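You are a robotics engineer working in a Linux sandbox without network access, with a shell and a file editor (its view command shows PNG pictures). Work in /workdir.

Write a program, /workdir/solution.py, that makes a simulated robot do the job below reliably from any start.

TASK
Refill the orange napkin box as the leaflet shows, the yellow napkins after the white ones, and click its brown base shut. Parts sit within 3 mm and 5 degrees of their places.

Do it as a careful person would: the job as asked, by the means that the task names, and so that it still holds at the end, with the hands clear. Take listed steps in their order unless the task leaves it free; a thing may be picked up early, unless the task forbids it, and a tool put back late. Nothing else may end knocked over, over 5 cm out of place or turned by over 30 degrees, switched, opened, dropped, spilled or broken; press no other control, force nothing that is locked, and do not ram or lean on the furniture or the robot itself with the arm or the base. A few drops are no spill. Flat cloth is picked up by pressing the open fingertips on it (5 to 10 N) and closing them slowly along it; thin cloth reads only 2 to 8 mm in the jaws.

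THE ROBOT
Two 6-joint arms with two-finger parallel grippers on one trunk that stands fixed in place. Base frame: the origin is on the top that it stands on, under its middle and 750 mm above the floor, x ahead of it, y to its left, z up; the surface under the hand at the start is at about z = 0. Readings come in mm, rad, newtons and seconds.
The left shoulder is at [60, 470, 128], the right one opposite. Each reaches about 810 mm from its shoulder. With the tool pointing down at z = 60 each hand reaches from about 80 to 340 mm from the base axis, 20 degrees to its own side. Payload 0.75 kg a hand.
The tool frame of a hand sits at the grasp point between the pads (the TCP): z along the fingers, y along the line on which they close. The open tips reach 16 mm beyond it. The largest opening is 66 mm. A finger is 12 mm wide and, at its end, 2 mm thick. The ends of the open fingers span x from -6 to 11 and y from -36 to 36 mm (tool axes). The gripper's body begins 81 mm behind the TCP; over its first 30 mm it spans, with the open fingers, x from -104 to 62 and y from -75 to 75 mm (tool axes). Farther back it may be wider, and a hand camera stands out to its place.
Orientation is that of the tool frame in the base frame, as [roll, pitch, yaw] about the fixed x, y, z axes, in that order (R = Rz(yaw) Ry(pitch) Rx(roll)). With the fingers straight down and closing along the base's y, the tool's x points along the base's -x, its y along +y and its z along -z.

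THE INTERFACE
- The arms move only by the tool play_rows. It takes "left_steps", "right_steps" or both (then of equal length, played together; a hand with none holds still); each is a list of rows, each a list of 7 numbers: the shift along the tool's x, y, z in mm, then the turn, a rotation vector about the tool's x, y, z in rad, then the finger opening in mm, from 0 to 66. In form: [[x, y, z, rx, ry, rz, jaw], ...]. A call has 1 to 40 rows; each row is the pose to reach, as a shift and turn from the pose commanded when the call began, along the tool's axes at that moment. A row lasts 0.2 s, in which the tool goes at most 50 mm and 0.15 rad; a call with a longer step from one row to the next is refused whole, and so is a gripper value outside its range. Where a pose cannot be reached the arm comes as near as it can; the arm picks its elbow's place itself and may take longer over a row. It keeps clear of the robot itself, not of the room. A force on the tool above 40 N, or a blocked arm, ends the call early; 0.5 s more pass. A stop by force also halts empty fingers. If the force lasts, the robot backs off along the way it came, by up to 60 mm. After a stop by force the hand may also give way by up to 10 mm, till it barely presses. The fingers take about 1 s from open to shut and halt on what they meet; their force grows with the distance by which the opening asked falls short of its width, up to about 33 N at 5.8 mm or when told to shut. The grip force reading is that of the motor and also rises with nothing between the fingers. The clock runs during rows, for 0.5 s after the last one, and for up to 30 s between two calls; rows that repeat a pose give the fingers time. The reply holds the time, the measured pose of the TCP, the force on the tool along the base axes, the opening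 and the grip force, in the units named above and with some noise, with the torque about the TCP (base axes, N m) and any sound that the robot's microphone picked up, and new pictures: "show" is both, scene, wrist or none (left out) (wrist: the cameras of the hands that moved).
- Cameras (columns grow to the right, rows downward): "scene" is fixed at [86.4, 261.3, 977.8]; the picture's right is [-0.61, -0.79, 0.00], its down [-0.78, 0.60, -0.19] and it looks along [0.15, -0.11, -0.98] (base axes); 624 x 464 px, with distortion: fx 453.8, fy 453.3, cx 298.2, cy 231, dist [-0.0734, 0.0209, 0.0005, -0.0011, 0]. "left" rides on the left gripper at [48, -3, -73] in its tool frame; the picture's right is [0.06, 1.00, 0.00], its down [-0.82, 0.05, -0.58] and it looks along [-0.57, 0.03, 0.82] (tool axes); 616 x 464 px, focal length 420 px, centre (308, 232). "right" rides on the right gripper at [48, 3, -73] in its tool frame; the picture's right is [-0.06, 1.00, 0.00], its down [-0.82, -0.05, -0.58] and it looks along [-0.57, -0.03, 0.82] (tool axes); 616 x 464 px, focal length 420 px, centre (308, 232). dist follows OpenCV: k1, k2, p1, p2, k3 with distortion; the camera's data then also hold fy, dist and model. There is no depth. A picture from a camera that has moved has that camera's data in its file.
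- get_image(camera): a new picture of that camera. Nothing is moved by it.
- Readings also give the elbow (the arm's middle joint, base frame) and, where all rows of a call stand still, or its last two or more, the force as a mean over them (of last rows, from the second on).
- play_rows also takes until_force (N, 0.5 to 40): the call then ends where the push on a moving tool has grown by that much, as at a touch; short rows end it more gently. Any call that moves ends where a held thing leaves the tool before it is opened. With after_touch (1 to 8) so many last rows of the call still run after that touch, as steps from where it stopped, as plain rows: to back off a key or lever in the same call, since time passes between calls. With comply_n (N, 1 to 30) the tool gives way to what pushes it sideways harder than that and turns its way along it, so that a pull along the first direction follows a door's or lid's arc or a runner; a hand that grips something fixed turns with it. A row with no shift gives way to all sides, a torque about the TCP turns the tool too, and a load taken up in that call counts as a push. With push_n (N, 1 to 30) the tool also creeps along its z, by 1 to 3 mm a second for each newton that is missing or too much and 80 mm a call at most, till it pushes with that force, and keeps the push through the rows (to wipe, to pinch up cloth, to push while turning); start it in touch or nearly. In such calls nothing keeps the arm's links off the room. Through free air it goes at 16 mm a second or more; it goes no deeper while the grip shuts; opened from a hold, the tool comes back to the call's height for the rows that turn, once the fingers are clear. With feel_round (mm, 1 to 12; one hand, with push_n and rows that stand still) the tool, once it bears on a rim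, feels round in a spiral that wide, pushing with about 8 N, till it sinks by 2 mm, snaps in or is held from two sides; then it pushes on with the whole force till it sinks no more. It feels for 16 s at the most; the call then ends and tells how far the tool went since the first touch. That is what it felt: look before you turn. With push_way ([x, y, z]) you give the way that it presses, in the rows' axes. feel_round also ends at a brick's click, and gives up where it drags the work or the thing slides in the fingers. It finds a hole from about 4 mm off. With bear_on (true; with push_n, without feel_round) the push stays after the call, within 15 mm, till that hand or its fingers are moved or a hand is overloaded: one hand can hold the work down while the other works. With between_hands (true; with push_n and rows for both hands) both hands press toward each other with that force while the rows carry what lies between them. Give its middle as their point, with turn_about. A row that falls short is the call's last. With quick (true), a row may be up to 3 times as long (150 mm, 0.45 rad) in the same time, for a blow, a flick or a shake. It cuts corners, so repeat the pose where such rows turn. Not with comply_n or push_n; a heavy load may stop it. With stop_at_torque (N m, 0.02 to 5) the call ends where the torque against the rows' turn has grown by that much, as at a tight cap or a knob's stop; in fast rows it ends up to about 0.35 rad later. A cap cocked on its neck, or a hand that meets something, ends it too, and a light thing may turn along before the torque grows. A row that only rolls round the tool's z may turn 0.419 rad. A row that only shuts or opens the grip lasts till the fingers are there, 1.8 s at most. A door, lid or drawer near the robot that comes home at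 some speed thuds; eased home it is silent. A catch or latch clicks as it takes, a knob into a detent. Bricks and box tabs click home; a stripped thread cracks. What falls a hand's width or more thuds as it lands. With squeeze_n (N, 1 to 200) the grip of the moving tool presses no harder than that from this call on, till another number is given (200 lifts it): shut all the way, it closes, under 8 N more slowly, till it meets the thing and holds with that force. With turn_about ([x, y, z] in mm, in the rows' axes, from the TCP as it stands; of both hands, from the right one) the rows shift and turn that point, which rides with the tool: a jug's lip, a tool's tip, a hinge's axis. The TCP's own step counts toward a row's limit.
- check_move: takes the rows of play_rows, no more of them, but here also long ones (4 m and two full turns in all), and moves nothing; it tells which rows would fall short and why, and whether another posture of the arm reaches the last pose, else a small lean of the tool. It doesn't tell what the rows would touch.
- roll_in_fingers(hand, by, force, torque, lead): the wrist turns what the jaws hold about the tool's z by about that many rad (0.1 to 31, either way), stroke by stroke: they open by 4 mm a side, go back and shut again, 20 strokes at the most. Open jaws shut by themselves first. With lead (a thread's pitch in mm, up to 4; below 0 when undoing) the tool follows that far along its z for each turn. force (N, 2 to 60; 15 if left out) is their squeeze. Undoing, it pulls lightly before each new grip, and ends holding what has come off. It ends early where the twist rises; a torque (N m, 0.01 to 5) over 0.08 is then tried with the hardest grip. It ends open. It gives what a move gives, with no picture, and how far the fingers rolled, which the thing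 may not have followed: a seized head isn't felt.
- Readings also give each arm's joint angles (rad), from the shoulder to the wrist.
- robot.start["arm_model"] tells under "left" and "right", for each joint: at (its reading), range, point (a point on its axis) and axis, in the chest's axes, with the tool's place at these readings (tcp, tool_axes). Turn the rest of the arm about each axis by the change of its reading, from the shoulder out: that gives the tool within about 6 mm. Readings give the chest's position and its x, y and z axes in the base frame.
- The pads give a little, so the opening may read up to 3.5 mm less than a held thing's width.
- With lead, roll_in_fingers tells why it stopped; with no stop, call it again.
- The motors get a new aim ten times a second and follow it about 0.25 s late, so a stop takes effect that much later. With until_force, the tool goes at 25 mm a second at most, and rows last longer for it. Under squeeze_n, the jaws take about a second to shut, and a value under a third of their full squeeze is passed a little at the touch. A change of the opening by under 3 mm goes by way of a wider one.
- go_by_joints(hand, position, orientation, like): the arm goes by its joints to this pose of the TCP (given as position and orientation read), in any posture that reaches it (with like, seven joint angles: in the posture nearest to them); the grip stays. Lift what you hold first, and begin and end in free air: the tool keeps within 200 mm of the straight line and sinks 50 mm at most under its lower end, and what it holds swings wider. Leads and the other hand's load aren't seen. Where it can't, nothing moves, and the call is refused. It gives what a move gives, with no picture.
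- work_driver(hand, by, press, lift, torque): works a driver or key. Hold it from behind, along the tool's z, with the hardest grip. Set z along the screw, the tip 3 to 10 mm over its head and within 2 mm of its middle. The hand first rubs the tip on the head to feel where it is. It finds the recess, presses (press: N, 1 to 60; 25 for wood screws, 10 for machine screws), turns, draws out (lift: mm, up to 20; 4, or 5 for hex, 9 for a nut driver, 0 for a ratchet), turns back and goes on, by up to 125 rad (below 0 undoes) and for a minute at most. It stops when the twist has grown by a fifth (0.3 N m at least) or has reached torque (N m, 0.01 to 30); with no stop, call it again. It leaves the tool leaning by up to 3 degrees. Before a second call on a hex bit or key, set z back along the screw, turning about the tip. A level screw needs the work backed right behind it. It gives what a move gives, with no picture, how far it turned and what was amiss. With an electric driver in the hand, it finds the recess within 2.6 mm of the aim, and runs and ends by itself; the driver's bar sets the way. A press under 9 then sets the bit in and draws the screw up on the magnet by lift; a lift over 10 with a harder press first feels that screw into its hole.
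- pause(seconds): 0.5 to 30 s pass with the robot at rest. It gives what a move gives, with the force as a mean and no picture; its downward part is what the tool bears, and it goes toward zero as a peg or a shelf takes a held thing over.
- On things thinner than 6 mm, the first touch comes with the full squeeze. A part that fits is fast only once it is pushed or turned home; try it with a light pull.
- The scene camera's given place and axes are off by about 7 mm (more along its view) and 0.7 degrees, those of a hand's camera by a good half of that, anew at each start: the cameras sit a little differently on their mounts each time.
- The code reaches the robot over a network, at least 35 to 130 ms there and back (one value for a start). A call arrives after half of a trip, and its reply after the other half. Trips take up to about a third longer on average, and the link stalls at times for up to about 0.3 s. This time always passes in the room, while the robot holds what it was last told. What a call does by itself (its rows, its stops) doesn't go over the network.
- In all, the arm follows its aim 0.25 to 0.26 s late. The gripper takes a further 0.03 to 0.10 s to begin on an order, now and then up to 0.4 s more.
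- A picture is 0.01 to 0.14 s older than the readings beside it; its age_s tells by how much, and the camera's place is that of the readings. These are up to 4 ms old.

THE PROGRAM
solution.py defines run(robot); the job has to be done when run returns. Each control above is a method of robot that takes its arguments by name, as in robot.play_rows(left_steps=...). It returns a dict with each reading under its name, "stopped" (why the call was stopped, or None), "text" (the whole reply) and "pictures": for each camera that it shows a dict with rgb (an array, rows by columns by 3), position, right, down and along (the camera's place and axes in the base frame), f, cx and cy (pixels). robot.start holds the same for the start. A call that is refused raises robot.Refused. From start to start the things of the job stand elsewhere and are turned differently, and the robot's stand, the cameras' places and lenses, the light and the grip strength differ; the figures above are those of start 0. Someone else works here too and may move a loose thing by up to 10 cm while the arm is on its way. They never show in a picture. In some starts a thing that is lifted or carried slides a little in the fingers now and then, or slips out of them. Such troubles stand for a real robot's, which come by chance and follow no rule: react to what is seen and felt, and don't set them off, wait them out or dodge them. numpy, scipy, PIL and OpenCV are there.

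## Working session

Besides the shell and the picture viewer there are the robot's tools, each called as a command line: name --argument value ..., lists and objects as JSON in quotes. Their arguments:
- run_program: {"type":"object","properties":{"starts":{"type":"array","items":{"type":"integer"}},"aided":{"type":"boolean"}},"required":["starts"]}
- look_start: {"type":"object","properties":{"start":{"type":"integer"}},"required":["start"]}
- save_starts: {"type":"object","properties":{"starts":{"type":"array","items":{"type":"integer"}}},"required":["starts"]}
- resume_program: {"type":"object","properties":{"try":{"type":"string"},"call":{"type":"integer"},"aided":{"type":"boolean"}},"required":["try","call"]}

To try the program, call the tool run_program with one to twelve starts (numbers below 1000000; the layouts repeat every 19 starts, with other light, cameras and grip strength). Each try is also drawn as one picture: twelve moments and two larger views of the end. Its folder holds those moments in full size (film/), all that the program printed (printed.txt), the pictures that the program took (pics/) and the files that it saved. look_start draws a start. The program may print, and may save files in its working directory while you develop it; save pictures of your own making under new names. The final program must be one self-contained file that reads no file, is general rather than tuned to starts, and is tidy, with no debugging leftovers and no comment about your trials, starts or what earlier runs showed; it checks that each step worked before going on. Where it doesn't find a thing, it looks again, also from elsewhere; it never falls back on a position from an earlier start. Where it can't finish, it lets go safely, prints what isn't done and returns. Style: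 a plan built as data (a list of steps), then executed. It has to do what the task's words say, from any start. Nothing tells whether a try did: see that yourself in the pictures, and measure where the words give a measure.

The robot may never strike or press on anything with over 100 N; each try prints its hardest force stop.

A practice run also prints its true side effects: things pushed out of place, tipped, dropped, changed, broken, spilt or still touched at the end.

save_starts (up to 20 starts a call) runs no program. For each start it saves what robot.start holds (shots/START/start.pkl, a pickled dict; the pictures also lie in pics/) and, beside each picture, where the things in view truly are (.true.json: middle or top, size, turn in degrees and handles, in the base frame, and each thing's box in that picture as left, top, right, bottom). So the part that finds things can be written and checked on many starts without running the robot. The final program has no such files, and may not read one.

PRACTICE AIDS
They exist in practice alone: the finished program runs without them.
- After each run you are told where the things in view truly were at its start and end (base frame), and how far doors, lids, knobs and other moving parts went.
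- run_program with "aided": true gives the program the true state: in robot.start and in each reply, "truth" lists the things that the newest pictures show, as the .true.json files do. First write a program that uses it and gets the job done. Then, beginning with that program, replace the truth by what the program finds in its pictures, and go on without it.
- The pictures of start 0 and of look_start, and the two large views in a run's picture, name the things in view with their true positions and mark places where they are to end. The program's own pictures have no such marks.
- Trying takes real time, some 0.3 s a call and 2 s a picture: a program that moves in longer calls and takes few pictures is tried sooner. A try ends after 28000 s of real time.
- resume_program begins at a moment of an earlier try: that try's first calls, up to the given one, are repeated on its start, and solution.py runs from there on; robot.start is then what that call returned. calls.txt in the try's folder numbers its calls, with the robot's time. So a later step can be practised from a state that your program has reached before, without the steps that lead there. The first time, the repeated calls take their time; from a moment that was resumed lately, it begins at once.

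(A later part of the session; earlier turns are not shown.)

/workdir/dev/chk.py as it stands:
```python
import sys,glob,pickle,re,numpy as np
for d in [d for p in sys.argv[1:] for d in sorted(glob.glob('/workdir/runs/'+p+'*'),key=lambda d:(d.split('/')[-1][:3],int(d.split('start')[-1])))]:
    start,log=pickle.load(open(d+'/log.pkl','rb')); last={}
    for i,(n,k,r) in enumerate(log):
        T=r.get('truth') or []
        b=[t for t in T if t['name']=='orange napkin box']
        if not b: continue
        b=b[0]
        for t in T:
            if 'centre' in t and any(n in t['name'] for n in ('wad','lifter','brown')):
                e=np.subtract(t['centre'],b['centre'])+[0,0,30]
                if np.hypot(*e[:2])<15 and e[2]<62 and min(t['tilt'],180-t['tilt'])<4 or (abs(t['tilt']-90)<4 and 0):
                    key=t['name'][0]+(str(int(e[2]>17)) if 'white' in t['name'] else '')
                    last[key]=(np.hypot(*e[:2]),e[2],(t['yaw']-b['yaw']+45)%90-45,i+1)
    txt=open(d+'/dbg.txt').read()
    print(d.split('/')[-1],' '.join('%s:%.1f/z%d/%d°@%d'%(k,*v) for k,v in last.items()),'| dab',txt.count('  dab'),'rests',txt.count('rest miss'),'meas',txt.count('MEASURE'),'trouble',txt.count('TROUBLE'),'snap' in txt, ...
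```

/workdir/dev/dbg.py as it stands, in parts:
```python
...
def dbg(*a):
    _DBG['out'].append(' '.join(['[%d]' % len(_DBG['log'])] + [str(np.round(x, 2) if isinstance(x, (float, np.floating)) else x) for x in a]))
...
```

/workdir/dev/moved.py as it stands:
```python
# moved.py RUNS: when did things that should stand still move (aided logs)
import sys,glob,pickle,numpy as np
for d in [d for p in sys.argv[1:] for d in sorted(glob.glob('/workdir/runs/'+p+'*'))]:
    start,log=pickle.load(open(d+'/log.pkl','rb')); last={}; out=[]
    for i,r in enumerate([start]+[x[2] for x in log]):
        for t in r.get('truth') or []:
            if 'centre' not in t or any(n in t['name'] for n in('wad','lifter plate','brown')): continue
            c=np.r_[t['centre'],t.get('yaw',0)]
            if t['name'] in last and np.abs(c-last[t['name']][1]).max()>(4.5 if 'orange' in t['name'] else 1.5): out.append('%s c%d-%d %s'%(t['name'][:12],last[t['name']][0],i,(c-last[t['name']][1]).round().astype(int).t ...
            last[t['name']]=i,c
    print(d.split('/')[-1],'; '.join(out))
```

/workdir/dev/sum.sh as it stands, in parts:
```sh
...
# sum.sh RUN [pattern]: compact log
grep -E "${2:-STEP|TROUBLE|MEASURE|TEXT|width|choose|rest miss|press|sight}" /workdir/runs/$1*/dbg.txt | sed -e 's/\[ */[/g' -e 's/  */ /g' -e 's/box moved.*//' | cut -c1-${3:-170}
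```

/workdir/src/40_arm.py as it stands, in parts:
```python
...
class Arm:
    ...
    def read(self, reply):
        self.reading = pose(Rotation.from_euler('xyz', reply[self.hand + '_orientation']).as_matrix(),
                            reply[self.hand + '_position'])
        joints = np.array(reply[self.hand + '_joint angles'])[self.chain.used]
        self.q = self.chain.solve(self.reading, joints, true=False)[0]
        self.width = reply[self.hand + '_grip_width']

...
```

run_program --starts '[304,399,400,401,402,403,404,405,408,411,413,417]' --aided true

```text
start 304: the program ran to its end; ended at 401 s after 222 calls; force stops 0; side effects: none; picture: runs/027_start304/film.png
truly, at the start (base frame, mm): orange napkin box middle [305.0, -72.0, 30.0], turned -120.0 degrees; white napkin wad middle [334.0, 483.0, 61.0], turned -90.0 degrees; white napkin wad middle [333.0, 435.0, 61.0], turned -90.0 degrees; yellow napkin wad middle [332.0, 388.0, 61.0], turned -90.0 degrees; lifter plate middle [297.0, 307.0, 15.0], turned -174.0 degrees; brown snap base middle [326.0, 152.0, 36.0], turned -91.0 degrees; standing paper napkin middle [349.0, -240.0, 90.0], its own corners [[348.0, -208.0, 40.0], [353.0, -272.0, 40.0], [355.0, -282.0, 138.0], [342.0, -198.0, 138.0]], 8% lying open; full napkin box middle [350.0, -240.0, 35.0], turned -82.0 degrees; refill board middle [330.0, 294.0, 19.0], turned -91.0 degrees; full napkin box base middle [350.0, -240.0, 7.0], turned -82.0 degrees; napkin box leaflet middle [581.0, 111.0, 133.0], turned -98.0 degrees; napkin box base middle [504.0, 435.0, 7.0], turned -88.0 degrees; salt shaker middle [570.0, -200.0, 44.0], turned -90.0 degrees; napkin wrapper middle [288.0, 738.0, 19.0]; pepper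 shaker middle [580.0, -270.0, 44.0], turned -90.0 degrees; napkin stack middle [285.0, 746.0, 17.0]
truly, at the end (base frame, mm): orange napkin box middle [305.0, -73.0, 30.0], turned -118.0 degrees; lifter plate middle [306.0, -73.0, 51.0], turned 152.0 degrees; brown snap base middle [305.0, -73.0, 58.0], turned -118.0 degrees; standing paper napkin middle [349.0, -240.0, 90.0], its own corners [[348.0, -208.0, 40.0], [353.0, -272.0, 40.0], [355.0, -282.0, 138.0], [342.0, -198.0, 138.0]], 8% lying open; open paper napkin middle [340.0, -480.0, 1.0], its own corners [[243.0, -368.0, 0.0], [228.0, -577.0, 0.0], [437.0, -592.0, 0.0], [452.0, -383.0, 0.0]], 100% lying open; refill board middle [330.0, 294.0, 19.0], turned -91.0 degrees; full napkin box middle [350.0, -240.0, 35.0], turned -82.0 degrees; boxed napkin stack middle [350.0, -240.0, 22.0]; full napkin box base middle [350.0, -240.0, 7.0], turned -82.0 degrees; napkin box base middle [504.0, 435.0, 7.0], turned -88.0 degrees; napkin wrapper middle [288.0, 738.0, 19.0]; sponge middle [560.0, -410.0, 16.0]; spray bottle middle [590.0, -560.0, 135.0], turned 110.0 degrees; napkin stack middle [285.0, 746.0, 17.0]; pepper shaker middle [580.0, -270.0, 44.0], turned -90.0 degrees
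The box is refilled and its base is shut.

start 399: the program ran to its end; ended at 428 s after 224 calls; force stops 0; side effects: none; picture: runs/027_start399/film.png
truly, at the start (base frame, mm): orange napkin box middle [305.0, -72.0, 30.0], turned -120.0 degrees; white napkin wad middle [334.0, 483.0, 61.0], turned -90.0 degrees; white napkin wad middle [333.0, 435.0, 61.0], turned -90.0 degrees; yellow napkin wad middle [332.0, 388.0, 61.0], turned -90.0 degrees; lifter plate middle [297.0, 307.0, 15.0], turned -174.0 degrees; brown snap base middle [326.0, 152.0, 36.0], turned -91.0 degrees; standing paper napkin middle [349.0, -240.0, 90.0], its own corners [[348.0, -208.0, 40.0], [353.0, -272.0, 40.0], [355.0, -282.0, 138.0], [342.0, -198.0, 138.0]], 8% lying open; refill board middle [330.0, 294.0, 19.0], turned -91.0 degrees; full napkin box middle [350.0, -240.0, 35.0], turned -82.0 degrees; napkin box base middle [504.0, 435.0, 7.0], turned -88.0 degrees; full napkin box base middle [350.0, -240.0, 7.0], turned -82.0 degrees; napkin box leaflet middle [581.0, 111.0, 133.0], turned -98.0 degrees; salt shaker middle [570.0, -200.0, 44.0], turned -90.0 degrees; napkin wrapper middle [288.0, 738.0, 19.0]; napkin stack middle [285.0, 746.0, 17.0]; napkin box middle [662.0, 415.0, 30.0], turned -95.0 degrees
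truly, at the end (base frame, mm): orange napkin box middle [307.0, -70.0, 30.0], turned -119.0 degrees; lifter plate middle [305.0, -68.0, 51.0], turned 151.0 degrees; brown snap base middle [307.0, -70.0, 58.0], turned -119.0 degrees; standing paper napkin middle [349.0, -240.0, 90.0], its own corners [[348.0, -208.0, 40.0], [353.0, -272.0, 40.0], [355.0, -282.0, 138.0], [342.0, -198.0, 138.0]], 8% lying open; open paper napkin middle [340.0, -480.0, 1.0], its own corners [[243.0, -368.0, 0.0], [228.0, -577.0, 0.0], [437.0, -592.0, 0.0], [452.0, -383.0, 0.0]], 100% lying open; refill board middle [330.0, 294.0, 19.0], turned -91.0 degrees; full napkin box middle [350.0, -240.0, 35.0], turned -82.0 degrees; boxed napkin stack middle [350.0, -240.0, 22.0]; full napkin box base middle [350.0, -240.0, 7.0], turned -82.0 degrees; napkin box base middle [504.0, 435.0, 7.0], turned -88.0 degrees; napkin wrapper middle [288.0, 738.0, 19.0]; sponge middle [560.0, -410.0, 16.0]; spray bottle middle [590.0, -560.0, 135.0], turned 110.0 degrees; napkin stack middle [285.0, 746.0, 17.0]; pepper shaker middle [580.0, -270.0, 44.0], turned -90.0 degrees
The box is refilled and its base is shut.

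start 400: the program ran to its end; ended at 350 s after 198 calls; force stops 0; side effects: none; picture: runs/027_start400/film.png
truly, at the start (base frame, mm): orange napkin box middle [273.0, -48.0, 30.0], turned -103.0 degrees; white napkin wad middle [271.0, 496.0, 61.0], turned -96.0 degrees; white napkin wad middle [269.0, 448.0, 61.0], turned -94.0 degrees; yellow napkin wad middle [265.0, 400.0, 61.0], turned -94.0 degrees; lifter plate middle [290.0, 279.0, 15.0], turned 156.0 degrees; brown snap base middle [252.0, 165.0, 36.0], turned -93.0 degrees; spray bottle middle [540.0, -560.0, 135.0], turned 110.0 degrees; sponge middle [510.0, -410.0, 16.0]; open paper napkin middle [290.0, -480.0, 1.0], its own corners [[193.0, -368.0, 0.0], [178.0, -577.0, 0.0], [387.0, -592.0, 0.0], [402.0, -383.0, 0.0]], 100% lying open; refill board middle [260.0, 306.0, 19.0], turned -93.0 degrees; napkin box base middle [442.0, 490.0, 7.0], turned -98.0 degrees; standing paper napkin middle [299.0, -240.0, 90.0], its own corners [[298.0, -208.0, 40.0], [303.0, -272.0, 40.0], [305.0, -282.0, 138.0], [292.0, -198.0, 138.0]], 8% lying open; pepper shaker middle [530.0, -270.0, 44.0], turned -90.0 degrees; full napkin box middle [300.0, -240.0, 35.0], turned -82.0 degrees; napkin box leaflet middle [499.0, 109.0, 133.0], turned -94.0 degrees; boxed napkin stack middle [300.0, -240.0, 22.0]
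truly, at the end (base frame, mm): orange napkin box middle [275.0, -46.0, 30.0], turned -102.0 degrees; lifter plate middle [275.0, -47.0, 51.0], turned 168.0 degrees; brown snap base middle [275.0, -46.0, 58.0], turned -102.0 degrees; standing paper napkin middle [299.0, -240.0, 90.0], its own corners [[298.0, -208.0, 40.0], [303.0, -272.0, 40.0], [305.0, -282.0, 138.0], [292.0, -198.0, 138.0]], 8% lying open; open paper napkin middle [290.0, -480.0, 1.0], its own corners [[193.0, -368.0, 0.0], [178.0, -577.0, 0.0], [387.0, -592.0, 0.0], [402.0, -383.0, 0.0]], 100% lying open; refill board middle [260.0, 306.0, 19.0], turned -93.0 degrees; full napkin box middle [300.0, -240.0, 35.0], turned -82.0 degrees; boxed napkin stack middle [300.0, -240.0, 22.0]; full napkin box base middle [300.0, -240.0, 7.0], turned -82.0 degrees; napkin box base middle [442.0, 490.0, 7.0], turned -98.0 degrees; spray bottle middle [540.0, -560.0, 135.0], turned 110.0 degrees; sponge middle [510.0, -410.0, 16.0]; napkin wrapper middle [238.0, 738.0, 19.0]; napkin stack middle [235.0, 746.0, 17.0]; pepper shaker middle [530.0, -270.0, 44.0], turned -90.0 degrees; napkin box middle [593.0, 443.0, 30.0], turned -105.0 degrees
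The box is refilled and its base is shut.

start 401: the program ran to its end; ended at 344 s after 188 calls; force stops 0; side effects: none; picture: runs/027_start401/film.png
truly, at the start (base frame, mm): orange napkin box middle [208.0, -71.0, 30.0], turned -144.0 degrees; white napkin wad middle [261.0, 454.0, 61.0], turned -89.0 degrees; white napkin wad middle [260.0, 407.0, 61.0], turned -89.0 degrees; yellow napkin wad middle [260.0, 359.0, 61.0], turned -89.0 degrees; lifter plate middle [240.0, 270.0, 15.0], turned -68.0 degrees; brown snap base middle [260.0, 123.0, 36.0], turned -90.0 degrees; spray bottle middle [540.0, -560.0, 135.0], turned 110.0 degrees; sponge middle [510.0, -410.0, 16.0]; open paper napkin middle [290.0, -480.0, 1.0], its own corners [[193.0, -368.0, 0.0], [178.0, -577.0, 0.0], [387.0, -592.0, 0.0], [402.0, -383.0, 0.0]], 100% lying open; standing paper napkin middle [299.0, -240.0, 90.0], its own corners [[298.0, -208.0, 40.0], [303.0, -272.0, 40.0], [305.0, -282.0, 138.0], [292.0, -198.0, 138.0]], 8% lying open; pepper shaker middle [530.0, -270.0, 44.0], turned -90.0 degrees; full napkin box middle [300.0, -240.0, 35.0], turned -82.0 degrees; boxed napkin stack middle [300.0, -240.0, 22.0]; full napkin box base middle [300.0, -240.0, 7.0], turned -82.0 degrees; refill board middle [260.0, 265.0, 19.0], turned -90.0 degrees; salt shaker middle [520.0, -200.0, 44.0], turned -90.0 degrees
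truly, at the end (base frame, mm): orange napkin box middle [208.0, -71.0, 30.0], turned -144.0 degrees; lifter plate middle [209.0, -73.0, 51.0], turned -144.0 degrees; brown snap base middle [208.0, -71.0, 58.0], turned -54.0 degrees; standing paper napkin middle [299.0, -240.0, 90.0], its own corners [[298.0, -208.0, 40.0], [303.0, -272.0, 40.0], [305.0, -282.0, 138.0], [292.0, -198.0, 138.0]], 8% lying open; open paper napkin middle [290.0, -480.0, 1.0], its own corners [[193.0, -368.0, 0.0], [178.0, -577.0, 0.0], [387.0, -592.0, 0.0], [402.0, -383.0, 0.0]], 100% lying open; full napkin box middle [300.0, -240.0, 35.0], turned -82.0 degrees; refill board middle [260.0, 265.0, 19.0], turned -90.0 degrees; boxed napkin stack middle [300.0, -240.0, 22.0]; napkin box base middle [431.0, 471.0, 7.0], turned -95.0 degrees; full napkin box base middle [300.0, -240.0, 7.0], turned -82.0 degrees; spray bottle trigger middle [553.0, -594.0, 225.0], turned to -0.0 degrees (shut 0.0, open 20.0); sponge middle [510.0, -410.0, 16.0]; spray bottle middle [540.0, -560.0, 135.0], turned 110.0 degrees; napkin wrapper middle [238.0, 738.0, 19.0]; napkin stack middle [235.0, 746.0, 17.0]; pepper shaker middle [530.0, -270.0, 44.0], turned -90.0 degrees
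truly, parts that move: spray bottle trigger turns from 0 (shut) to 20 (open) degrees: -0 at the start, -0 to -0 on the way, -0 at the end
The box is refilled and its base is shut.

start 402: the program ran to its end; ended at 324 s after 182 calls; force stops 0; side effects: none; picture: runs/027_start402/film.png
truly, at the start (base frame, mm): orange napkin box middle [221.0, -128.0, 30.0], turned -151.0 degrees; white napkin wad middle [310.0, 405.0, 61.0], turned -90.0 degrees; white napkin wad middle [310.0, 357.0, 61.0], turned -90.0 degrees; yellow napkin wad middle [310.0, 309.0, 61.0], turned -90.0 degrees; lifter plate middle [305.0, 192.0, 15.0], turned -179.0 degrees; brown snap base middle [310.0, 73.0, 36.0], turned -90.0 degrees; refill board middle [310.0, 215.0, 19.0], turned -90.0 degrees; napkin box leaflet middle [534.0, 53.0, 133.0], turned -92.0 degrees; standing paper napkin middle [349.0, -290.0, 90.0], its own corners [[348.0, -258.0, 40.0], [353.0, -322.0, 40.0], [355.0, -332.0, 138.0], [342.0, -248.0, 138.0]], 8% lying open; napkin box base middle [484.0, 462.0, 7.0], turned -103.0 degrees; full napkin box middle [350.0, -290.0, 35.0], turned -82.0 degrees; boxed napkin stack middle [350.0, -290.0, 22.0]; full napkin box base middle [350.0, -290.0, 7.0], turned -82.0 degrees; napkin box middle [632.0, 404.0, 30.0], turned -109.0 degrees; salt shaker middle [570.0, -250.0, 44.0], turned -90.0 degrees
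truly, at the end (base frame, mm): orange napkin box middle [220.0, -130.0, 30.0], turned -151.0 degrees; lifter plate middle [220.0, -129.0, 51.0], turned 119.0 degrees; brown snap base middle [220.0, -130.0, 58.0], turned -151.0 degrees; standing paper napkin middle [349.0, -290.0, 90.0], its own corners [[348.0, -258.0, 40.0], [353.0, -322.0, 40.0], [355.0, -332.0, 138.0], [342.0, -248.0, 138.0]], 8% lying open; full napkin box middle [350.0, -290.0, 35.0], turned -82.0 degrees; open paper napkin middle [340.0, -530.0, 1.0], its own corners [[243.0, -418.0, 0.0], [228.0, -627.0, 0.0], [437.0, -642.0, 0.0], [452.0, -433.0, 0.0]], 100% lying open; boxed napkin stack middle [350.0, -290.0, 22.0]; full napkin box base middle [350.0, -290.0, 7.0], turned -82.0 degrees; refill board middle [310.0, 215.0, 19.0], turned -90.0 degrees; napkin box base middle [484.0, 462.0, 7.0], turned -103.0 degrees; napkin wrapper middle [288.0, 688.0, 19.0]; sponge middle [560.0, -460.0, 16.0]; pepper shaker middle [580.0, -320.0, 44.0], turned -90.0 degrees; spray bottle middle [590.0, -610.0, 135.0], turned 110.0 degrees; salt shaker middle [570.0, -250.0, 44.0], turned -90.0 degrees
The box is refilled and its base is shut.

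start 403: the program ran to its end; ended at 404 s after 206 calls; force stops 0; side effects: none; picture: runs/027_start403/film.png
truly, at the start (base frame, mm): orange napkin box middle [264.0, -95.0, 30.0], turned -75.0 degrees; white napkin wad middle [249.0, 439.0, 61.0], turned -91.0 degrees; white napkin wad middle [250.0, 391.0, 61.0], turned -90.0 degrees; yellow napkin wad middle [252.0, 343.0, 61.0], turned -90.0 degrees; lifter plate middle [305.0, 248.0, 15.0], turned -47.0 degrees; brown snap base middle [261.0, 107.0, 36.0], turned -88.0 degrees; sponge middle [510.0, -460.0, 16.0]; spray bottle middle [540.0, -610.0, 135.0], turned 110.0 degrees; standing paper napkin middle [299.0, -290.0, 90.0], its own corners [[298.0, -258.0, 40.0], [303.0, -322.0, 40.0], [305.0, -332.0, 138.0], [292.0, -248.0, 138.0]], 8% lying open; spray bottle trigger middle [553.0, -644.0, 225.0], turned to -0.0 degrees (shut 0.0, open 20.0); open paper napkin middle [290.0, -530.0, 1.0], its own corners [[193.0, -418.0, 0.0], [178.0, -627.0, 0.0], [387.0, -642.0, 0.0], [402.0, -433.0, 0.0]], 100% lying open; full napkin box middle [300.0, -290.0, 35.0], turned -82.0 degrees; pepper shaker middle [530.0, -320.0, 44.0], turned -90.0 degrees; boxed napkin stack middle [300.0, -290.0, 22.0]; full napkin box base middle [300.0, -290.0, 7.0], turned -82.0 degrees; salt shaker middle [520.0, -250.0, 44.0], turned -90.0 degrees
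truly, at the end (base frame, mm): orange napkin box middle [265.0, -96.0, 30.0], turned -75.0 degrees; lifter plate middle [266.0, -96.0, 51.0], turned -165.0 degrees; brown snap base middle [265.0, -96.0, 58.0], turned -75.0 degrees; standing paper napkin middle [299.0, -290.0, 90.0], its own corners [[298.0, -258.0, 40.0], [303.0, -322.0, 40.0], [305.0, -332.0, 138.0], [292.0, -248.0, 138.0]], 8% lying open; full napkin box middle [300.0, -290.0, 35.0], turned -82.0 degrees; boxed napkin stack middle [300.0, -290.0, 22.0]; open paper napkin middle [290.0, -530.0, 1.0], its own corners [[193.0, -418.0, 0.0], [178.0, -627.0, 0.0], [387.0, -642.0, 0.0], [402.0, -433.0, 0.0]], 100% lying open; full napkin box base middle [300.0, -290.0, 7.0], turned -82.0 degrees; refill board middle [255.0, 250.0, 19.0], turned -88.0 degrees; napkin box base middle [449.0, 432.0, 7.0], turned -111.0 degrees; napkin wrapper middle [238.0, 688.0, 19.0]; napkin stack middle [235.0, 696.0, 17.0]; sponge middle [510.0, -460.0, 16.0]; spray bottle trigger middle [553.0, -644.0, 225.0], turned to -0.0 degrees (shut 0.0, open 20.0); pepper shaker middle [530.0, -320.0, 44.0], turned -90.0 degrees; spray bottle middle [540.0, -610.0, 135.0], turned 110.0 degrees
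truly, parts that move: spray bottle trigger turns from 0 (shut) to 20 (open) degrees: -0 at the start, -0 to -0 on the way, -0 at the end
The box is refilled and its base is shut.

start 404: the program ran to its end; ended at 402 s after 206 calls; force stops 0; side effects: none; picture: runs/027_start404/film.png
truly, at the start (base frame, mm): orange napkin box middle [261.0, -56.0, 30.0], turned -142.0 degrees; white napkin wad middle [252.0, 490.0, 61.0], turned -88.0 degrees; white napkin wad middle [253.0, 443.0, 61.0], turned -88.0 degrees; yellow napkin wad middle [256.0, 395.0, 61.0], turned -88.0 degrees; lifter plate middle [288.0, 303.0, 15.0], turned -53.0 degrees; brown snap base middle [268.0, 159.0, 36.0], turned -87.0 degrees; spray bottle middle [540.0, -560.0, 135.0], turned 110.0 degrees; sponge middle [510.0, -410.0, 16.0]; open paper napkin middle [290.0, -480.0, 1.0], its own corners [[193.0, -368.0, 0.0], [178.0, -577.0, 0.0], [387.0, -592.0, 0.0], [402.0, -383.0, 0.0]], 100% lying open; standing paper napkin middle [299.0, -240.0, 90.0], its own corners [[298.0, -208.0, 40.0], [303.0, -272.0, 40.0], [305.0, -282.0, 138.0], [292.0, -198.0, 138.0]], 8% lying open; pepper shaker middle [530.0, -270.0, 44.0], turned -90.0 degrees; full napkin box middle [300.0, -240.0, 35.0], turned -82.0 degrees; boxed napkin stack middle [300.0, -240.0, 22.0]; full napkin box base middle [300.0, -240.0, 7.0], turned -82.0 degrees; refill board middle [261.0, 301.0, 19.0], turned -87.0 degrees; salt shaker middle [520.0, -200.0, 44.0], turned -90.0 degrees
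truly, at the end (base frame, mm): orange napkin box middle [263.0, -55.0, 30.0], turned -143.0 degrees; lifter plate middle [263.0, -55.0, 51.0], turned -143.0 degrees; brown snap base middle [263.0, -55.0, 58.0], turned -53.0 degrees; standing paper napkin middle [299.0, -240.0, 90.0], its own corners [[298.0, -208.0, 40.0], [303.0, -272.0, 40.0], [305.0, -282.0, 138.0], [292.0, -198.0, 138.0]], 8% lying open; open paper napkin middle [290.0, -480.0, 1.0], its own corners [[193.0, -368.0, 0.0], [178.0, -577.0, 0.0], [387.0, -592.0, 0.0], [402.0, -383.0, 0.0]], 100% lying open; refill board middle [261.0, 301.0, 19.0], turned -87.0 degrees; full napkin box middle [300.0, -240.0, 35.0], turned -82.0 degrees; boxed napkin stack middle [300.0, -240.0, 22.0]; full napkin box base middle [300.0, -240.0, 7.0], turned -82.0 degrees; napkin box base middle [452.0, 464.0, 7.0], turned -84.0 degrees; sponge middle [510.0, -410.0, 16.0]; spray bottle middle [540.0, -560.0, 135.0], turned 110.0 degrees; napkin wrapper middle [238.0, 738.0, 19.0]; napkin stack middle [235.0, 746.0, 17.0]; pepper shaker middle [530.0, -270.0, 44.0], turned -90.0 degrees; salt shaker middle [520.0, -200.0, 44.0], turned -90.0 degrees
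The box is refilled and its base is shut.

start 405: the program ran to its end; ended at 361 s after 201 calls; force stops 0; side effects: none; picture: runs/027_start405/film.png
truly, at the start (base frame, mm): orange napkin box middle [270.0, -95.0, 30.0], turned 35.0 degrees; white napkin wad middle [334.0, 432.0, 61.0], turned -97.0 degrees; white napkin wad middle [329.0, 384.0, 61.0], turned -97.0 degrees; yellow napkin wad middle [324.0, 336.0, 61.0], turned -97.0 degrees; lifter plate middle [344.0, 216.0, 15.0], turned 10.0 degrees; brown snap base middle [301.0, 102.0, 36.0], turned -96.0 degrees; napkin box leaflet middle [530.0, 44.0, 133.0], turned -93.0 degrees; standing paper napkin middle [349.0, -290.0, 90.0], its own corners [[348.0, -258.0, 40.0], [353.0, -322.0, 40.0], [355.0, -332.0, 138.0], [342.0, -248.0, 138.0]], 8% lying open; refill board middle [315.0, 243.0, 19.0], turned -96.0 degrees; full napkin box middle [350.0, -290.0, 35.0], turned -82.0 degrees; boxed napkin stack middle [350.0, -290.0, 22.0]; full napkin box base middle [350.0, -290.0, 7.0], turned -82.0 degrees; napkin box base middle [501.0, 403.0, 7.0], turned -84.0 degrees; salt shaker middle [570.0, -250.0, 44.0], turned -90.0 degrees; napkin box middle [660.0, 396.0, 30.0], turned -90.0 degrees
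truly, at the end (base frame, mm): orange napkin box middle [271.0, -96.0, 30.0], turned 35.0 degrees; lifter plate middle [273.0, -98.0, 51.0], turned -55.0 degrees; brown snap base middle [271.0, -96.0, 58.0], turned -55.0 degrees; standing paper napkin middle [349.0, -290.0, 90.0], its own corners [[348.0, -258.0, 40.0], [353.0, -322.0, 40.0], [355.0, -332.0, 138.0], [342.0, -248.0, 138.0]], 8% lying open; full napkin box middle [350.0, -290.0, 35.0], turned -82.0 degrees; open paper napkin middle [340.0, -530.0, 1.0], its own corners [[243.0, -418.0, 0.0], [228.0, -627.0, 0.0], [437.0, -642.0, 0.0], [452.0, -433.0, 0.0]], 100% lying open; boxed napkin stack middle [350.0, -290.0, 22.0]; full napkin box base middle [350.0, -290.0, 7.0], turned -82.0 degrees; refill board middle [315.0, 243.0, 19.0], turned -96.0 degrees; napkin wrapper middle [288.0, 688.0, 19.0]; napkin stack middle [285.0, 696.0, 17.0]; napkin box base middle [501.0, 403.0, 7.0], turned -84.0 degrees; sponge middle [560.0, -460.0, 16.0]; pepper shaker middle [580.0, -320.0, 44.0], turned -90.0 degrees; spray bottle middle [590.0, -610.0, 135.0], turned 110.0 degrees; salt shaker middle [570.0, -250.0, 44.0], turned -90.0 degrees
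The box is refilled and its base is shut.

start 408: the program ran to its end; ended at 324 s after 183 calls; force stops 0; side effects: none; picture: runs/027_start408/film.png
truly, at the start (base frame, mm): orange napkin box middle [211.0, -47.0, 30.0], turned 10.0 degrees; white napkin wad middle [338.0, 472.0, 61.0], turned -96.0 degrees; white napkin wad middle [331.0, 424.0, 61.0], turned -96.0 degrees; yellow napkin wad middle [323.0, 377.0, 61.0], turned -96.0 degrees; lifter plate middle [234.0, 272.0, 15.0], turned 178.0 degrees; brown snap base middle [285.0, 144.0, 36.0], turned -99.0 degrees; open paper napkin middle [340.0, -480.0, 1.0], its own corners [[243.0, -368.0, 0.0], [228.0, -577.0, 0.0], [437.0, -592.0, 0.0], [452.0, -383.0, 0.0]], 100% lying open; spray bottle middle [590.0, -560.0, 135.0], turned 110.0 degrees; spray bottle trigger middle [603.0, -594.0, 225.0], turned to -0.0 degrees (shut 0.0, open 20.0); sponge middle [560.0, -410.0, 16.0]; standing paper napkin middle [349.0, -240.0, 90.0], its own corners [[348.0, -208.0, 40.0], [353.0, -272.0, 40.0], [355.0, -282.0, 138.0], [342.0, -198.0, 138.0]], 8% lying open; full napkin box middle [350.0, -240.0, 35.0], turned -82.0 degrees; boxed napkin stack middle [350.0, -240.0, 22.0]; full napkin box base middle [350.0, -240.0, 7.0], turned -82.0 degrees; pepper shaker middle [580.0, -270.0, 44.0], turned -90.0 degrees; refill board middle [308.0, 284.0, 19.0], turned -99.0 degrees
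truly, at the end (base frame, mm): orange napkin box middle [215.0, -46.0, 30.0], turned 11.0 degrees; brown snap base middle [215.0, -46.0, 58.0], turned -169.0 degrees; standing paper napkin middle [349.0, -240.0, 90.0], its own corners [[348.0, -208.0, 40.0], [353.0, -272.0, 40.0], [355.0, -282.0, 138.0], [342.0, -198.0, 138.0]], 8% lying open; open paper napkin middle [340.0, -480.0, 1.0], its own corners [[243.0, -368.0, 0.0], [228.0, -577.0, 0.0], [437.0, -592.0, 0.0], [452.0, -383.0, 0.0]], 100% lying open; refill board middle [308.0, 284.0, 19.0], turned -99.0 degrees; full napkin box middle [350.0, -240.0, 35.0], turned -82.0 degrees; boxed napkin stack middle [350.0, -240.0, 22.0]; full napkin box base middle [350.0, -240.0, 7.0], turned -82.0 degrees; napkin box base middle [496.0, 462.0, 7.0], turned -91.0 degrees; napkin wrapper middle [288.0, 738.0, 19.0]; spray bottle trigger middle [603.0, -594.0, 225.0], turned to -0.0 degrees (shut 0.0, open 20.0); sponge middle [560.0, -410.0, 16.0]; spray bottle middle [590.0, -560.0, 135.0], turned 110.0 degrees; pepper shaker middle [580.0, -270.0, 44.0], turned -90.0 degrees
truly, parts that move: spray bottle trigger turns from 0 (shut) to 20 (open) degrees: -0 at the start, -0 to -0 on the way, -0 at the end
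The box is refilled and its base is shut.

start 411: the program ran to its end; ended at 355 s after 197 calls; force stops 0; side effects: none; picture: runs/027_start411/film.png
truly, at the start (base frame, mm): orange napkin box middle [229.0, -112.0, 30.0], turned 59.0 degrees; white napkin wad middle [289.0, 416.0, 61.0], turned -93.0 degrees; white napkin wad middle [285.0, 368.0, 61.0], turned -93.0 degrees; yellow napkin wad middle [280.0, 320.0, 61.0], turned -93.0 degrees; lifter plate middle [213.0, 227.0, 15.0], turned 144.0 degrees; brown snap base middle [259.0, 85.0, 36.0], turned -95.0 degrees; napkin box leaflet middle [500.0, 82.0, 133.0], turned -94.0 degrees; napkin box base middle [452.0, 424.0, 7.0], turned -91.0 degrees; standing paper napkin middle [299.0, -290.0, 90.0], its own corners [[298.0, -258.0, 40.0], [303.0, -322.0, 40.0], [305.0, -332.0, 138.0], [292.0, -248.0, 138.0]], 8% lying open; refill board middle [272.0, 226.0, 19.0], turned -95.0 degrees; napkin box middle [609.0, 396.0, 30.0], turned -98.0 degrees; full napkin box middle [300.0, -290.0, 35.0], turned -82.0 degrees; full napkin box base middle [300.0, -290.0, 7.0], turned -82.0 degrees; salt shaker middle [520.0, -250.0, 44.0], turned -90.0 degrees; napkin wrapper middle [238.0, 688.0, 19.0]; pepper shaker middle [530.0, -320.0, 44.0], turned -90.0 degrees
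truly, at the end (base frame, mm): orange napkin box middle [231.0, -115.0, 30.0], turned 61.0 degrees; lifter plate middle [232.0, -114.0, 51.0], turned 151.0 degrees; brown snap base middle [231.0, -115.0, 58.0], turned -119.0 degrees; standing paper napkin middle [299.0, -290.0, 90.0], its own corners [[298.0, -258.0, 40.0], [303.0, -322.0, 40.0], [305.0, -332.0, 138.0], [292.0, -248.0, 138.0]], 8% lying open; full napkin box middle [300.0, -290.0, 35.0], turned -82.0 degrees; boxed napkin stack middle [300.0, -290.0, 22.0]; open paper napkin middle [290.0, -530.0, 1.0], its own corners [[193.0, -418.0, 0.0], [178.0, -627.0, 0.0], [387.0, -642.0, 0.0], [402.0, -433.0, 0.0]], 100% lying open; full napkin box base middle [300.0, -290.0, 7.0], turned -82.0 degrees; napkin box base middle [452.0, 424.0, 7.0], turned -91.0 degrees; refill board middle [272.0, 226.0, 19.0], turned -95.0 degrees; napkin wrapper middle [238.0, 688.0, 19.0]; napkin stack middle [235.0, 696.0, 17.0]; sponge middle [510.0, -460.0, 16.0]; pepper shaker middle [530.0, -320.0, 44.0], turned -90.0 degrees; spray bottle middle [540.0, -610.0, 135.0], turned 110.0 degrees; salt shaker middle [520.0, -250.0, 44.0], turned -90.0 degrees
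The box is refilled and its base is shut.

start 413: the program ran to its end; ended at 458 s after 260 calls; force stops 0; side effects: none; picture: runs/027_start413/film.png
truly, at the start (base frame, mm): orange napkin box middle [339.0, -72.0, 30.0], turned 67.0 degrees; white napkin wad middle [317.0, 456.0, 61.0], turned -90.0 degrees; white napkin wad middle [318.0, 408.0, 61.0], turned -90.0 degrees; yellow napkin wad middle [318.0, 360.0, 61.0], turned -90.0 degrees; lifter plate middle [341.0, 245.0, 15.0], turned 143.0 degrees; brown snap base middle [321.0, 124.0, 36.0], turned -89.0 degrees; open paper napkin middle [340.0, -480.0, 1.0], its own corners [[243.0, -368.0, 0.0], [228.0, -577.0, 0.0], [437.0, -592.0, 0.0], [452.0, -383.0, 0.0]], 100% lying open; spray bottle middle [590.0, -560.0, 135.0], turned 110.0 degrees; spray bottle trigger middle [603.0, -594.0, 225.0], turned to -0.0 degrees (shut 0.0, open 20.0); sponge middle [560.0, -410.0, 16.0]; standing paper napkin middle [349.0, -240.0, 90.0], its own corners [[348.0, -208.0, 40.0], [353.0, -272.0, 40.0], [355.0, -282.0, 138.0], [342.0, -198.0, 138.0]], 8% lying open; full napkin box middle [350.0, -240.0, 35.0], turned -82.0 degrees; boxed napkin stack middle [350.0, -240.0, 22.0]; refill board middle [320.0, 266.0, 19.0], turned -89.0 degrees; full napkin box base middle [350.0, -240.0, 7.0], turned -82.0 degrees; pepper shaker middle [580.0, -270.0, 44.0], turned -90.0 degrees
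truly, at the end (base frame, mm): orange napkin box middle [343.0, -76.0, 30.0], turned 71.0 degrees; lifter plate middle [342.0, -75.0, 51.0], turned 161.0 degrees; brown snap base middle [343.0, -76.0, 58.0], turned -109.0 degrees; standing paper napkin middle [349.0, -240.0, 90.0], its own corners [[348.0, -208.0, 40.0], [353.0, -272.0, 40.0], [355.0, -282.0, 138.0], [342.0, -198.0, 138.0]], 8% lying open; open paper napkin middle [340.0, -480.0, 1.0], its own corners [[243.0, -368.0, 0.0], [228.0, -577.0, 0.0], [437.0, -592.0, 0.0], [452.0, -383.0, 0.0]], 100% lying open; full napkin box middle [350.0, -240.0, 35.0], turned -82.0 degrees; refill board middle [319.0, 267.0, 19.0], turned -89.0 degrees; boxed napkin stack middle [350.0, -240.0, 22.0]; full napkin box base middle [350.0, -240.0, 7.0], turned -82.0 degrees; napkin box base middle [488.0, 540.0, 7.0], turned -110.0 degrees; napkin wrapper middle [288.0, 738.0, 19.0]; spray bottle trigger middle [603.0, -594.0, 225.0], turned to -0.0 degrees (shut 0.0, open 20.0); napkin stack middle [285.0, 746.0, 17.0]; sponge middle [560.0, -410.0, 16.0]; spray bottle middle [590.0, -560.0, 135.0], turned 110.0 degrees; pepper shaker middle [580.0, -270.0, 44.0], turned -90.0 degrees
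truly, parts that move: spray bottle trigger turns from 0 (shut) to 20 (open) degrees: -0 at the start, -0 to -0 on the way, -0 at the end
lay the lifter plate on the wads: the left arm was stopped: stopped in row 13 (left hand): the held thing left the tool; the commanded pose is now the measured one
The box is refilled and its base is shut.

start 417: the program ran to its end; ended at 379 s after 205 calls; force stops 0; side effects: none; picture: runs/027_start417/film.png
truly, at the start (base frame, mm): orange napkin box middle [268.0, -55.0, 30.0], turned -38.0 degrees; white napkin wad middle [327.0, 476.0, 61.0], turned -94.0 degrees; white napkin wad middle [324.0, 428.0, 61.0], turned -94.0 degrees; yellow napkin wad middle [322.0, 380.0, 61.0], turned -94.0 degrees; lifter plate middle [340.0, 259.0, 15.0], turned 68.0 degrees; brown snap base middle [310.0, 144.0, 36.0], turned -93.0 degrees; open paper napkin middle [340.0, -480.0, 1.0], its own corners [[243.0, -368.0, 0.0], [228.0, -577.0, 0.0], [437.0, -592.0, 0.0], [452.0, -383.0, 0.0]], 100% lying open; spray bottle middle [590.0, -560.0, 135.0], turned 110.0 degrees; spray bottle trigger middle [603.0, -594.0, 225.0], turned to -0.0 degrees (shut 0.0, open 20.0); sponge middle [560.0, -410.0, 16.0]; standing paper napkin middle [349.0, -240.0, 90.0], its own corners [[348.0, -208.0, 40.0], [353.0, -272.0, 40.0], [355.0, -282.0, 138.0], [342.0, -198.0, 138.0]], 8% lying open; full napkin box middle [350.0, -240.0, 35.0], turned -82.0 degrees; boxed napkin stack middle [350.0, -240.0, 22.0]; full napkin box base middle [350.0, -240.0, 7.0], turned -82.0 degrees; pepper shaker middle [580.0, -270.0, 44.0], turned -90.0 degrees; refill board middle [317.0, 286.0, 19.0], turned -93.0 degrees
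truly, at the end (base frame, mm): orange napkin box middle [269.0, -55.0, 30.0], turned -37.0 degrees; brown snap base middle [269.0, -55.0, 58.0], turned -127.0 degrees; standing paper napkin middle [349.0, -240.0, 90.0], its own corners [[348.0, -208.0, 40.0], [353.0, -272.0, 40.0], [355.0, -282.0, 138.0], [342.0, -198.0, 138.0]], 8% lying open; open paper napkin middle [340.0, -480.0, 1.0], its own corners [[243.0, -368.0, 0.0], [228.0, -577.0, 0.0], [437.0, -592.0, 0.0], [452.0, -383.0, 0.0]], 100% lying open; refill board middle [317.0, 286.0, 19.0], turned -93.0 degrees; full napkin box middle [350.0, -240.0, 35.0], turned -82.0 degrees; boxed napkin stack middle [350.0, -240.0, 22.0]; full napkin box base middle [350.0, -240.0, 7.0], turned -82.0 degrees; napkin box base middle [490.0, 471.0, 7.0], turned -93.0 degrees; spray bottle trigger middle [603.0, -594.0, 225.0], turned to -0.0 degrees (shut 0.0, open 20.0); napkin wrapper middle [288.0, 738.0, 19.0]; sponge middle [560.0, -410.0, 16.0]; napkin stack middle [285.0, 746.0, 17.0]; spray bottle middle [590.0, -560.0, 135.0], turned 110.0 degrees; pepper shaker middle [580.0, -270.0, 44.0], turned -90.0 degrees
truly, parts that move: spray bottle trigger turns from 0 (shut) to 20 (open) degrees: -0 at the start, -0 to -0 on the way, -0 at the end
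The box is refilled and its base is shut.
```

```bash
cd /workdir && python3 dev/chk.py 027 | sed 's/@[0-9]*//g'; python3 dev/moved.py 027 | awk 'NF>1'; python3 dev/bp.py 027; for s in 399 405 413; do echo == $s; grep "STEP\|MEASURE\|truth lifter\|TROUBLE\|width\|lifter " runs/027_start$s/dbg.txt | sed -n '/STEP lay the lifter/,$p' | sed 's/box moved.*//' | cut -c1-130; done
```

```text
027_start304 w0:1.0/z9/0° w1:1.0/z23/0° y:2.2/z37/0° l:1.0/z51/0° b:0.0/z58/0° | dab 3 rests 9 meas 10 trouble 0 True False
027_start399 w0:1.0/z9/1° w1:2.2/z23/0° y:1.0/z37/-1° l:2.8/z51/0° b:0.0/z58/0° | dab 2 rests 7 meas 11 trouble 0 True False
027_start400 w0:0.0/z9/0° w1:1.0/z23/-1° y:2.8/z37/-1° l:1.0/z51/0° b:0.0/z58/0° | dab 2 rests 7 meas 8 trouble 0 True False
027_start401 w0:1.4/z9/0° w1:0.0/z23/0° y:2.2/z37/-1° l:2.2/z51/0° b:0.0/z58/0° | dab 2 rests 4 meas 8 trouble 0 True False
027_start402 w0:1.0/z9/0° w1:1.0/z23/0° y:2.2/z37/-1° l:1.0/z51/0° b:0.0/z58/0° | dab 1 rests 6 meas 7 trouble 0 True False
027_start403 w0:1.0/z9/0° w1:0.0/z23/-1° y:1.0/z37/0° l:1.0/z51/0° b:0.0/z58/0° | dab 3 rests 5 meas 10 trouble 0 True False
027_start404 w0:1.0/z9/1° w1:2.0/z23/0° y:1.4/z37/0° l:0.0/z51/0° b:0.0/z58/0° | dab 3 rests 4 meas 10 trouble 0 True False
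027_start405 w0:2.0/z9/-1° w1:1.4/z23/-1° y:1.0/z37/-1° l:2.8/z51/0° b:0.0/z58/0° | dab 2 rests 8 meas 8 trouble 0 True False
027_start408 w0:1.0/z9/0° w1:0.0/z23/0° y:1.0/z37/-1° l:2.0/z51/0° b:0.0/z58/0° | dab 1 rests 6 meas 7 trouble 0 True False
027_start411 w0:1.4/z9/0° w1:0.0/z23/0° y:2.2/z37/0° l:1.4/z51/0° b:0.0/z58/0° | dab 2 rests 5 meas 9 trouble 0 True False
027_start413 w0:1.0/z9/0° w1:1.0/z23/0° y:1.0/z37/-1° l:1.4/z51/0° b:0.0/z58/0° | dab 2 rests 14 meas 10 trouble 1 True False
027_start417 w0:1.4/z9/0° w1:1.0/z23/0° y:2.2/z37/0° l:0.0/z51/0° b:0.0/z58/0° | dab 2 rests 6 meas 9 trouble 0 True False
027_start304 lean   17 z 54.4 Fz  2.1 board [0. 0.] base [0. 0. 0.] -> [ 0. -8.  7.] 16 w 11.4
027_start399 lean   16 z 53.0 Fz -1.9 board [0. 0.] base [0. 0. 0.] -> [ 1. -8.  7.] 14 w 11.7
027_start400 lean   -3 z 57.5 Fz  0.5 board [0. 0.] base [0. 0. 0.] -> [ 0. -8.  7.] 16 w 11.3
027_start401 lean    1 z 60.9 Fz  0.1 board [0. 0.] base [ 0. -1.  1.] -> [ 1. -8.  7.] 19 w 11.1
027_start402 lean   25 z 65.0 Fz -1.3 board [0. 0.] base [ 0. -2.  1.] -> [ 0. -8.  7.] 19 w 10.9
027_start403 lean   -2 z 67.4 Fz  1.4 board [0. 0.] base [0. 0. 0.] -> [ 1. -9.  8.] 17 w 11.4
027_start404 lean    2 z 71.7 Fz  0.0 board [0. 0.] base [ 1. -2.  1.] -> [ 1. -8.  7.] 19 w 11.0
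027_start405 lean    4 z 69.9 Fz -2.0 board [0. 0.] base [ 0. -2.  1.] -> [ 0. -8.  7.] 18 w 11.0
027_start408 lean  -22 z 61.1 Fz -1.7 board [0. 0.] base [0. 0. 0.] -> [ 8. -1.  8.] 17 w 11.3
027_start411 lean   21 z 66.5 Fz -3.3 board [0. 0.] base [0. 0. 0.] -> [ 0. -8.  7.] 16 w 11.6
027_start413 lean   18 z 62.2 Fz -0.1 board [0. 0.] base [0. 0. 0.] -> [ 0. -8.  7.] 16 w 11.7
027_start417 lean  -22 z 61.9 Fz  0.8 board [0. 0.] base [ 0. -1.  0.] -> [ 8. -1.  8.] 18 w 11.2
== 399
[121] STEP lay the lifter plate on the wads
[132] lifter 0.88 129.89 [-10.6  -1.9  -2.7] [ 0.2  0.9 -0.3]
[135] width 44.0
[148] MEASURE 0.88 0.86 120.91 [ 2.9 -0.4 -0.1] [-0.1 -0.1 -0.1] 
[148]    truth lifter plate rel [-1. -2. 51.] yaw 0.0 tilt 0 box [306.0, -69.0, 30.0] -120.0
[159] MEASURE 0.88 0.86 125.59 [-0.5 -2.1 -0.1] [-0.  -0.1 -0.3] 
[159]    truth lifter plate rel [-1.  2. 51.] yaw 0.0 tilt 0 box [306.0, -69.0, 30.0] -120.0
[167] MEASURE 0.88 0.84 121.9 [-0.6 -2.2 -0.2] [-0.3 -0.1 -0.2] 
[167]    truth lifter plate rel [-1.  2. 51.] yaw 0.0 tilt 0 box [306.0, -69.0, 30.0] -120.0
[175] MEASURE 0.88 0.85 123.1 [-0.6 -2.2 -0.1] [-0.2 -0.1 -0.3] 
[175]    truth lifter plate rel [-1.  2. 51.] yaw 0.0 tilt 0 box [306.0, -69.0, 30.0] -120.0
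[175] STEP set the brown base on the box
[188] width 11.7
[209] MEASURE 1.0 0.93 199.51 [-0.5 -0.1  0.3] [-0.2 -0.   0.1] 
[209]    truth lifter plate rel [-1.  2. 51.] yaw 0.0 tilt 0 box [306.0, -71.0, 30.0] -119.0
[209] STEP click the base shut
[220] MEASURE 1.0 0.91 195.86 [-0.5 -0.  -1. ] [-0.3 -0.2  0.2] 
[220]    truth lifter plate rel [-2.  2. 51.] yaw 0.0 tilt 0 box [307.0, -70.0, 30.0] -119.0
[220] STEP move the hands clear
== 405
[119] STEP lay the lifter plate on the wads
[129] lifter 0.86 135.13 [ 1.9  5.2 -5.5] [ 0.2 -0.2  0.1]
[132] width 44.0
[148] MEASURE 0.82 0.78 108.67 [ 1.8 -0.3  0. ] [  -1.6   -0.3 -179.9] 
[148]    truth lifter plate rel [ 2. -2. 51.] yaw 0.0 tilt 0 box [270.0, -95.0, 30.0] 35.0
[148] STEP set the brown base on the box
[162] width 11.0
[185] MEASURE 1.0 0.89 217.41 [-0.3 -0.3  1.2] [-0.3  0.6  0. ] 
[185]    truth lifter plate rel [ 1. -2. 51.] yaw 0.0 tilt 0 box [272.0, -96.0, 30.0] 35.0
[185] STEP click the base shut
[196] MEASURE 1.0 0.9 220.74 [-0.1 -0.2  0.1] [-0.1  0.5  0.1] 
[196]    truth lifter plate rel [ 2. -2. 51.] yaw 0.0 tilt 0 box [271.0, -96.0, 30.0] 35.0
[196] STEP move the hands clear
== 413
[138] STEP lay the lifter plate on the wads
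[149] lifter 0.81 128.41 [-7.5 -5.3 -0.3] [ 0.4  1.3 -0.5]
[152] width 43.5
[153] TROUBLE the left arm was stopped: stopped in row 13 (left hand): the held thing left the tool; the commanded pose is now the
[162] STEP lay the lifter plate on the wads
[166] MEASURE 0.98 0.08 12.02 [-0.4 18.1 -0.2] [-0.2 -0.1  1.6] 
[176] lifter 0.86 135.72 [-7.7 -6.6 -0.8] [ 0.1  1.2 -0.7]
[179] width 43.6
[199] MEASURE 0.84 0.77 104.44 [2.5 1.5 0.1] [-0.1  0.1  0.8] 
[199]    truth lifter plate rel [ 1. -3. 51.] yaw 0.0 tilt 0 box [341.0, -72.0, 30.0] 69.0
[210] MEASURE 0.81 0.81 117.55 [-0.9 -1.5  0.1] [-0.1  0.5  0.5] 
[210]    truth lifter plate rel [-1.  2. 51.] yaw 0.0 tilt 0 box [341.0, -72.0, 30.0] 69.0
[210] STEP set the brown base on the box
[223] width 11.7
[244] MEASURE 1.0 0.87 187.87 [-0.3 -0.1  0.3] [-0.2  0.1  0.1] 
[244]    truth lifter plate rel [-1.  1. 51.] yaw 0.0 tilt 0 box [344.0, -75.0, 30.0] 71.0
[244] STEP click the base shut
[256] MEASURE 1.0 0.88 191.13 [-0.3  0.  -0.8] [-0.3 -0.   0.1] 
[256]    truth lifter plate rel [-1.  1. 51.] yaw 0.0 tilt 0 box [343.0, -76.0, 30.0] 71.0
[256] STEP move the hands clear
```

```bash
cd /workdir && cat > dev/ls.py <<'E'
# per part: rest misses, then measures (x,y)
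import sys,glob,re,numpy as np
key=sys.argv[1]
for d in [d for p in sys.argv[2:] for d in sorted(glob.glob('/workdir/runs/'+p+'*'))]:
    try: L=open(d+'/dbg.txt').read().splitlines()
    except Exception: continue
    on=False; out=[]
    for l in L:
        if 'STEP' in l: on=key in l.split(' on the')[0]
        if not on: continue
        v=re.findall(r'\[([-\d. e]+)\]',l)
        f=lambda s,n:','.join('%.1f'%float(x) for x in s.split()[:n])
        if 'rest miss' in l: out.append('r('+f(v[1],3)+')')
        if 'MEASURE' in l: out.append('M('+f(v[1],2)+')')
    print(d.split('start')[-1],' '.join(out))
E
python3 dev/ls.py lifter 020 021 022 023 024 026 027
```

```text
21 r(-1.5,-0.9,2.5) r(0.1,-0.1,1.8) M(0.9,-0.3)
22 r(0.6,0.4,-0.1) M(0.6,0.4)
24 r(-0.5,-1.2,-0.5) M(-0.5,-1.3)
27 r(-0.1,-0.5,1.0) M(1.1,-0.5)
29 r(-0.1,-0.3,0.8) M(1.5,0.2)
33 r(1.3,0.2,4.3) r(0.3,0.4,1.5) M(0.9,-1.7)
200 r(-0.3,0.4,0.3) M(0.4,0.2)
201 r(-0.2,0.6,-2.1) M(1.7,0.3)
202 r(-0.3,-0.9,-0.7) M(0.6,-1.0)
203 r(1.0,-0.2,0.5) M(2.2,-0.3) M(1.6,-0.2)
204 r(1.1,0.7,2.3) r(0.2,-0.2,1.8) M(0.5,-0.6)
205 r(1.2,2.7,1.9) r(1.0,0.3,1.5) M(0.8,0.1)
206 r(1.2,0.1,-0.1) M(1.7,-0.0)
207 
207 r(0.9,0.3,1.9) M(0.5,0.8)
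38 r(1.0,-0.9,-2.4) r(-1.1,-1.0,-2.0) M(0.8,-1.6)
43 r(-0.0,-1.4,-0.0) r(-0.3,-0.5,0.6) M(-1.0,-0.6)
44 r(-0.1,1.0,-0.5) M(0.7,0.8)
52 
54 r(0.5,1.0,-1.2) M(1.0,1.1)
39 r(-0.0,0.9,0.1) M(1.7,0.2)
44 r(0.2,-0.3,0.6) M(1.2,-0.4)
47 r(0.7,0.3,1.5) M(1.5,0.3)
48 r(-1.0,1.6,0.2) r(-0.4,-1.3,1.5) M(0.3,-1.6)
51 r(0.3,-0.1,4.1) M(1.4,0.0)
52 r(0.1,-0.1,-0.0) M(2.1,-0.2) M(0.1,-0.0)
41 r(0.1,-0.8,1.2) M(0.1,-0.7)
48 r(-1.6,1.3,0.8) r(-0.1,-0.5,-0.1) M(1.4,-0.4)
49 r(-0.6,0.4,1.8) M(-0.7,-0.0)
50 r(-0.6,0.3,-0.4) M(0.6,0.1)
301 r(-0.1,0.9,1.4) M(0.4,1.0)
302 r(0.0,1.5,8.3) r(0.5,0.1,0.3) M(1.2,0.3)
304 M(-18.8,14.8) r(0.4,0.8,-0.7) M(0.4,0.5)
304 r(0.7,0.4,0.6) M(0.3,0.5)
399 r(0.8,-0.3,-0.6) M(2.9,-0.4) M(-0.5,-2.1) M(-0.6,-2.2) M(-0.6,-2.2)
400 r(-1.3,-0.0,0.1) M(0.8,-0.3)
401 r(0.1,-0.3,0.2) M(1.5,-0.5)
402 r(-0.3,0.5,-0.8) M(-0.8,0.4)
403 r(-1.0,-0.2,-0.6) M(0.3,0.4)
404 r(1.3,0.2,1.0) M(3.1,0.1) M(0.1,0.6)
405 r(1.1,-1.4,0.0) r(1.4,0.5,0.4) M(1.8,-0.3)
408 r(0.5,-1.2,0.6) r(0.4,0.5,0.3) M(1.3,0.0)
411 r(0.0,-0.0,0.3) M(-0.7,0.1)
413 M(-0.4,18.1) r(-1.3,0.3,-1.9) r(0.5,0.3,0.9) M(2.5,1.5) M(-0.9,-1.5)
417 r(0.4,0.5,-1.8) M(1.8,0.6) M(0.5,-0.3)
```

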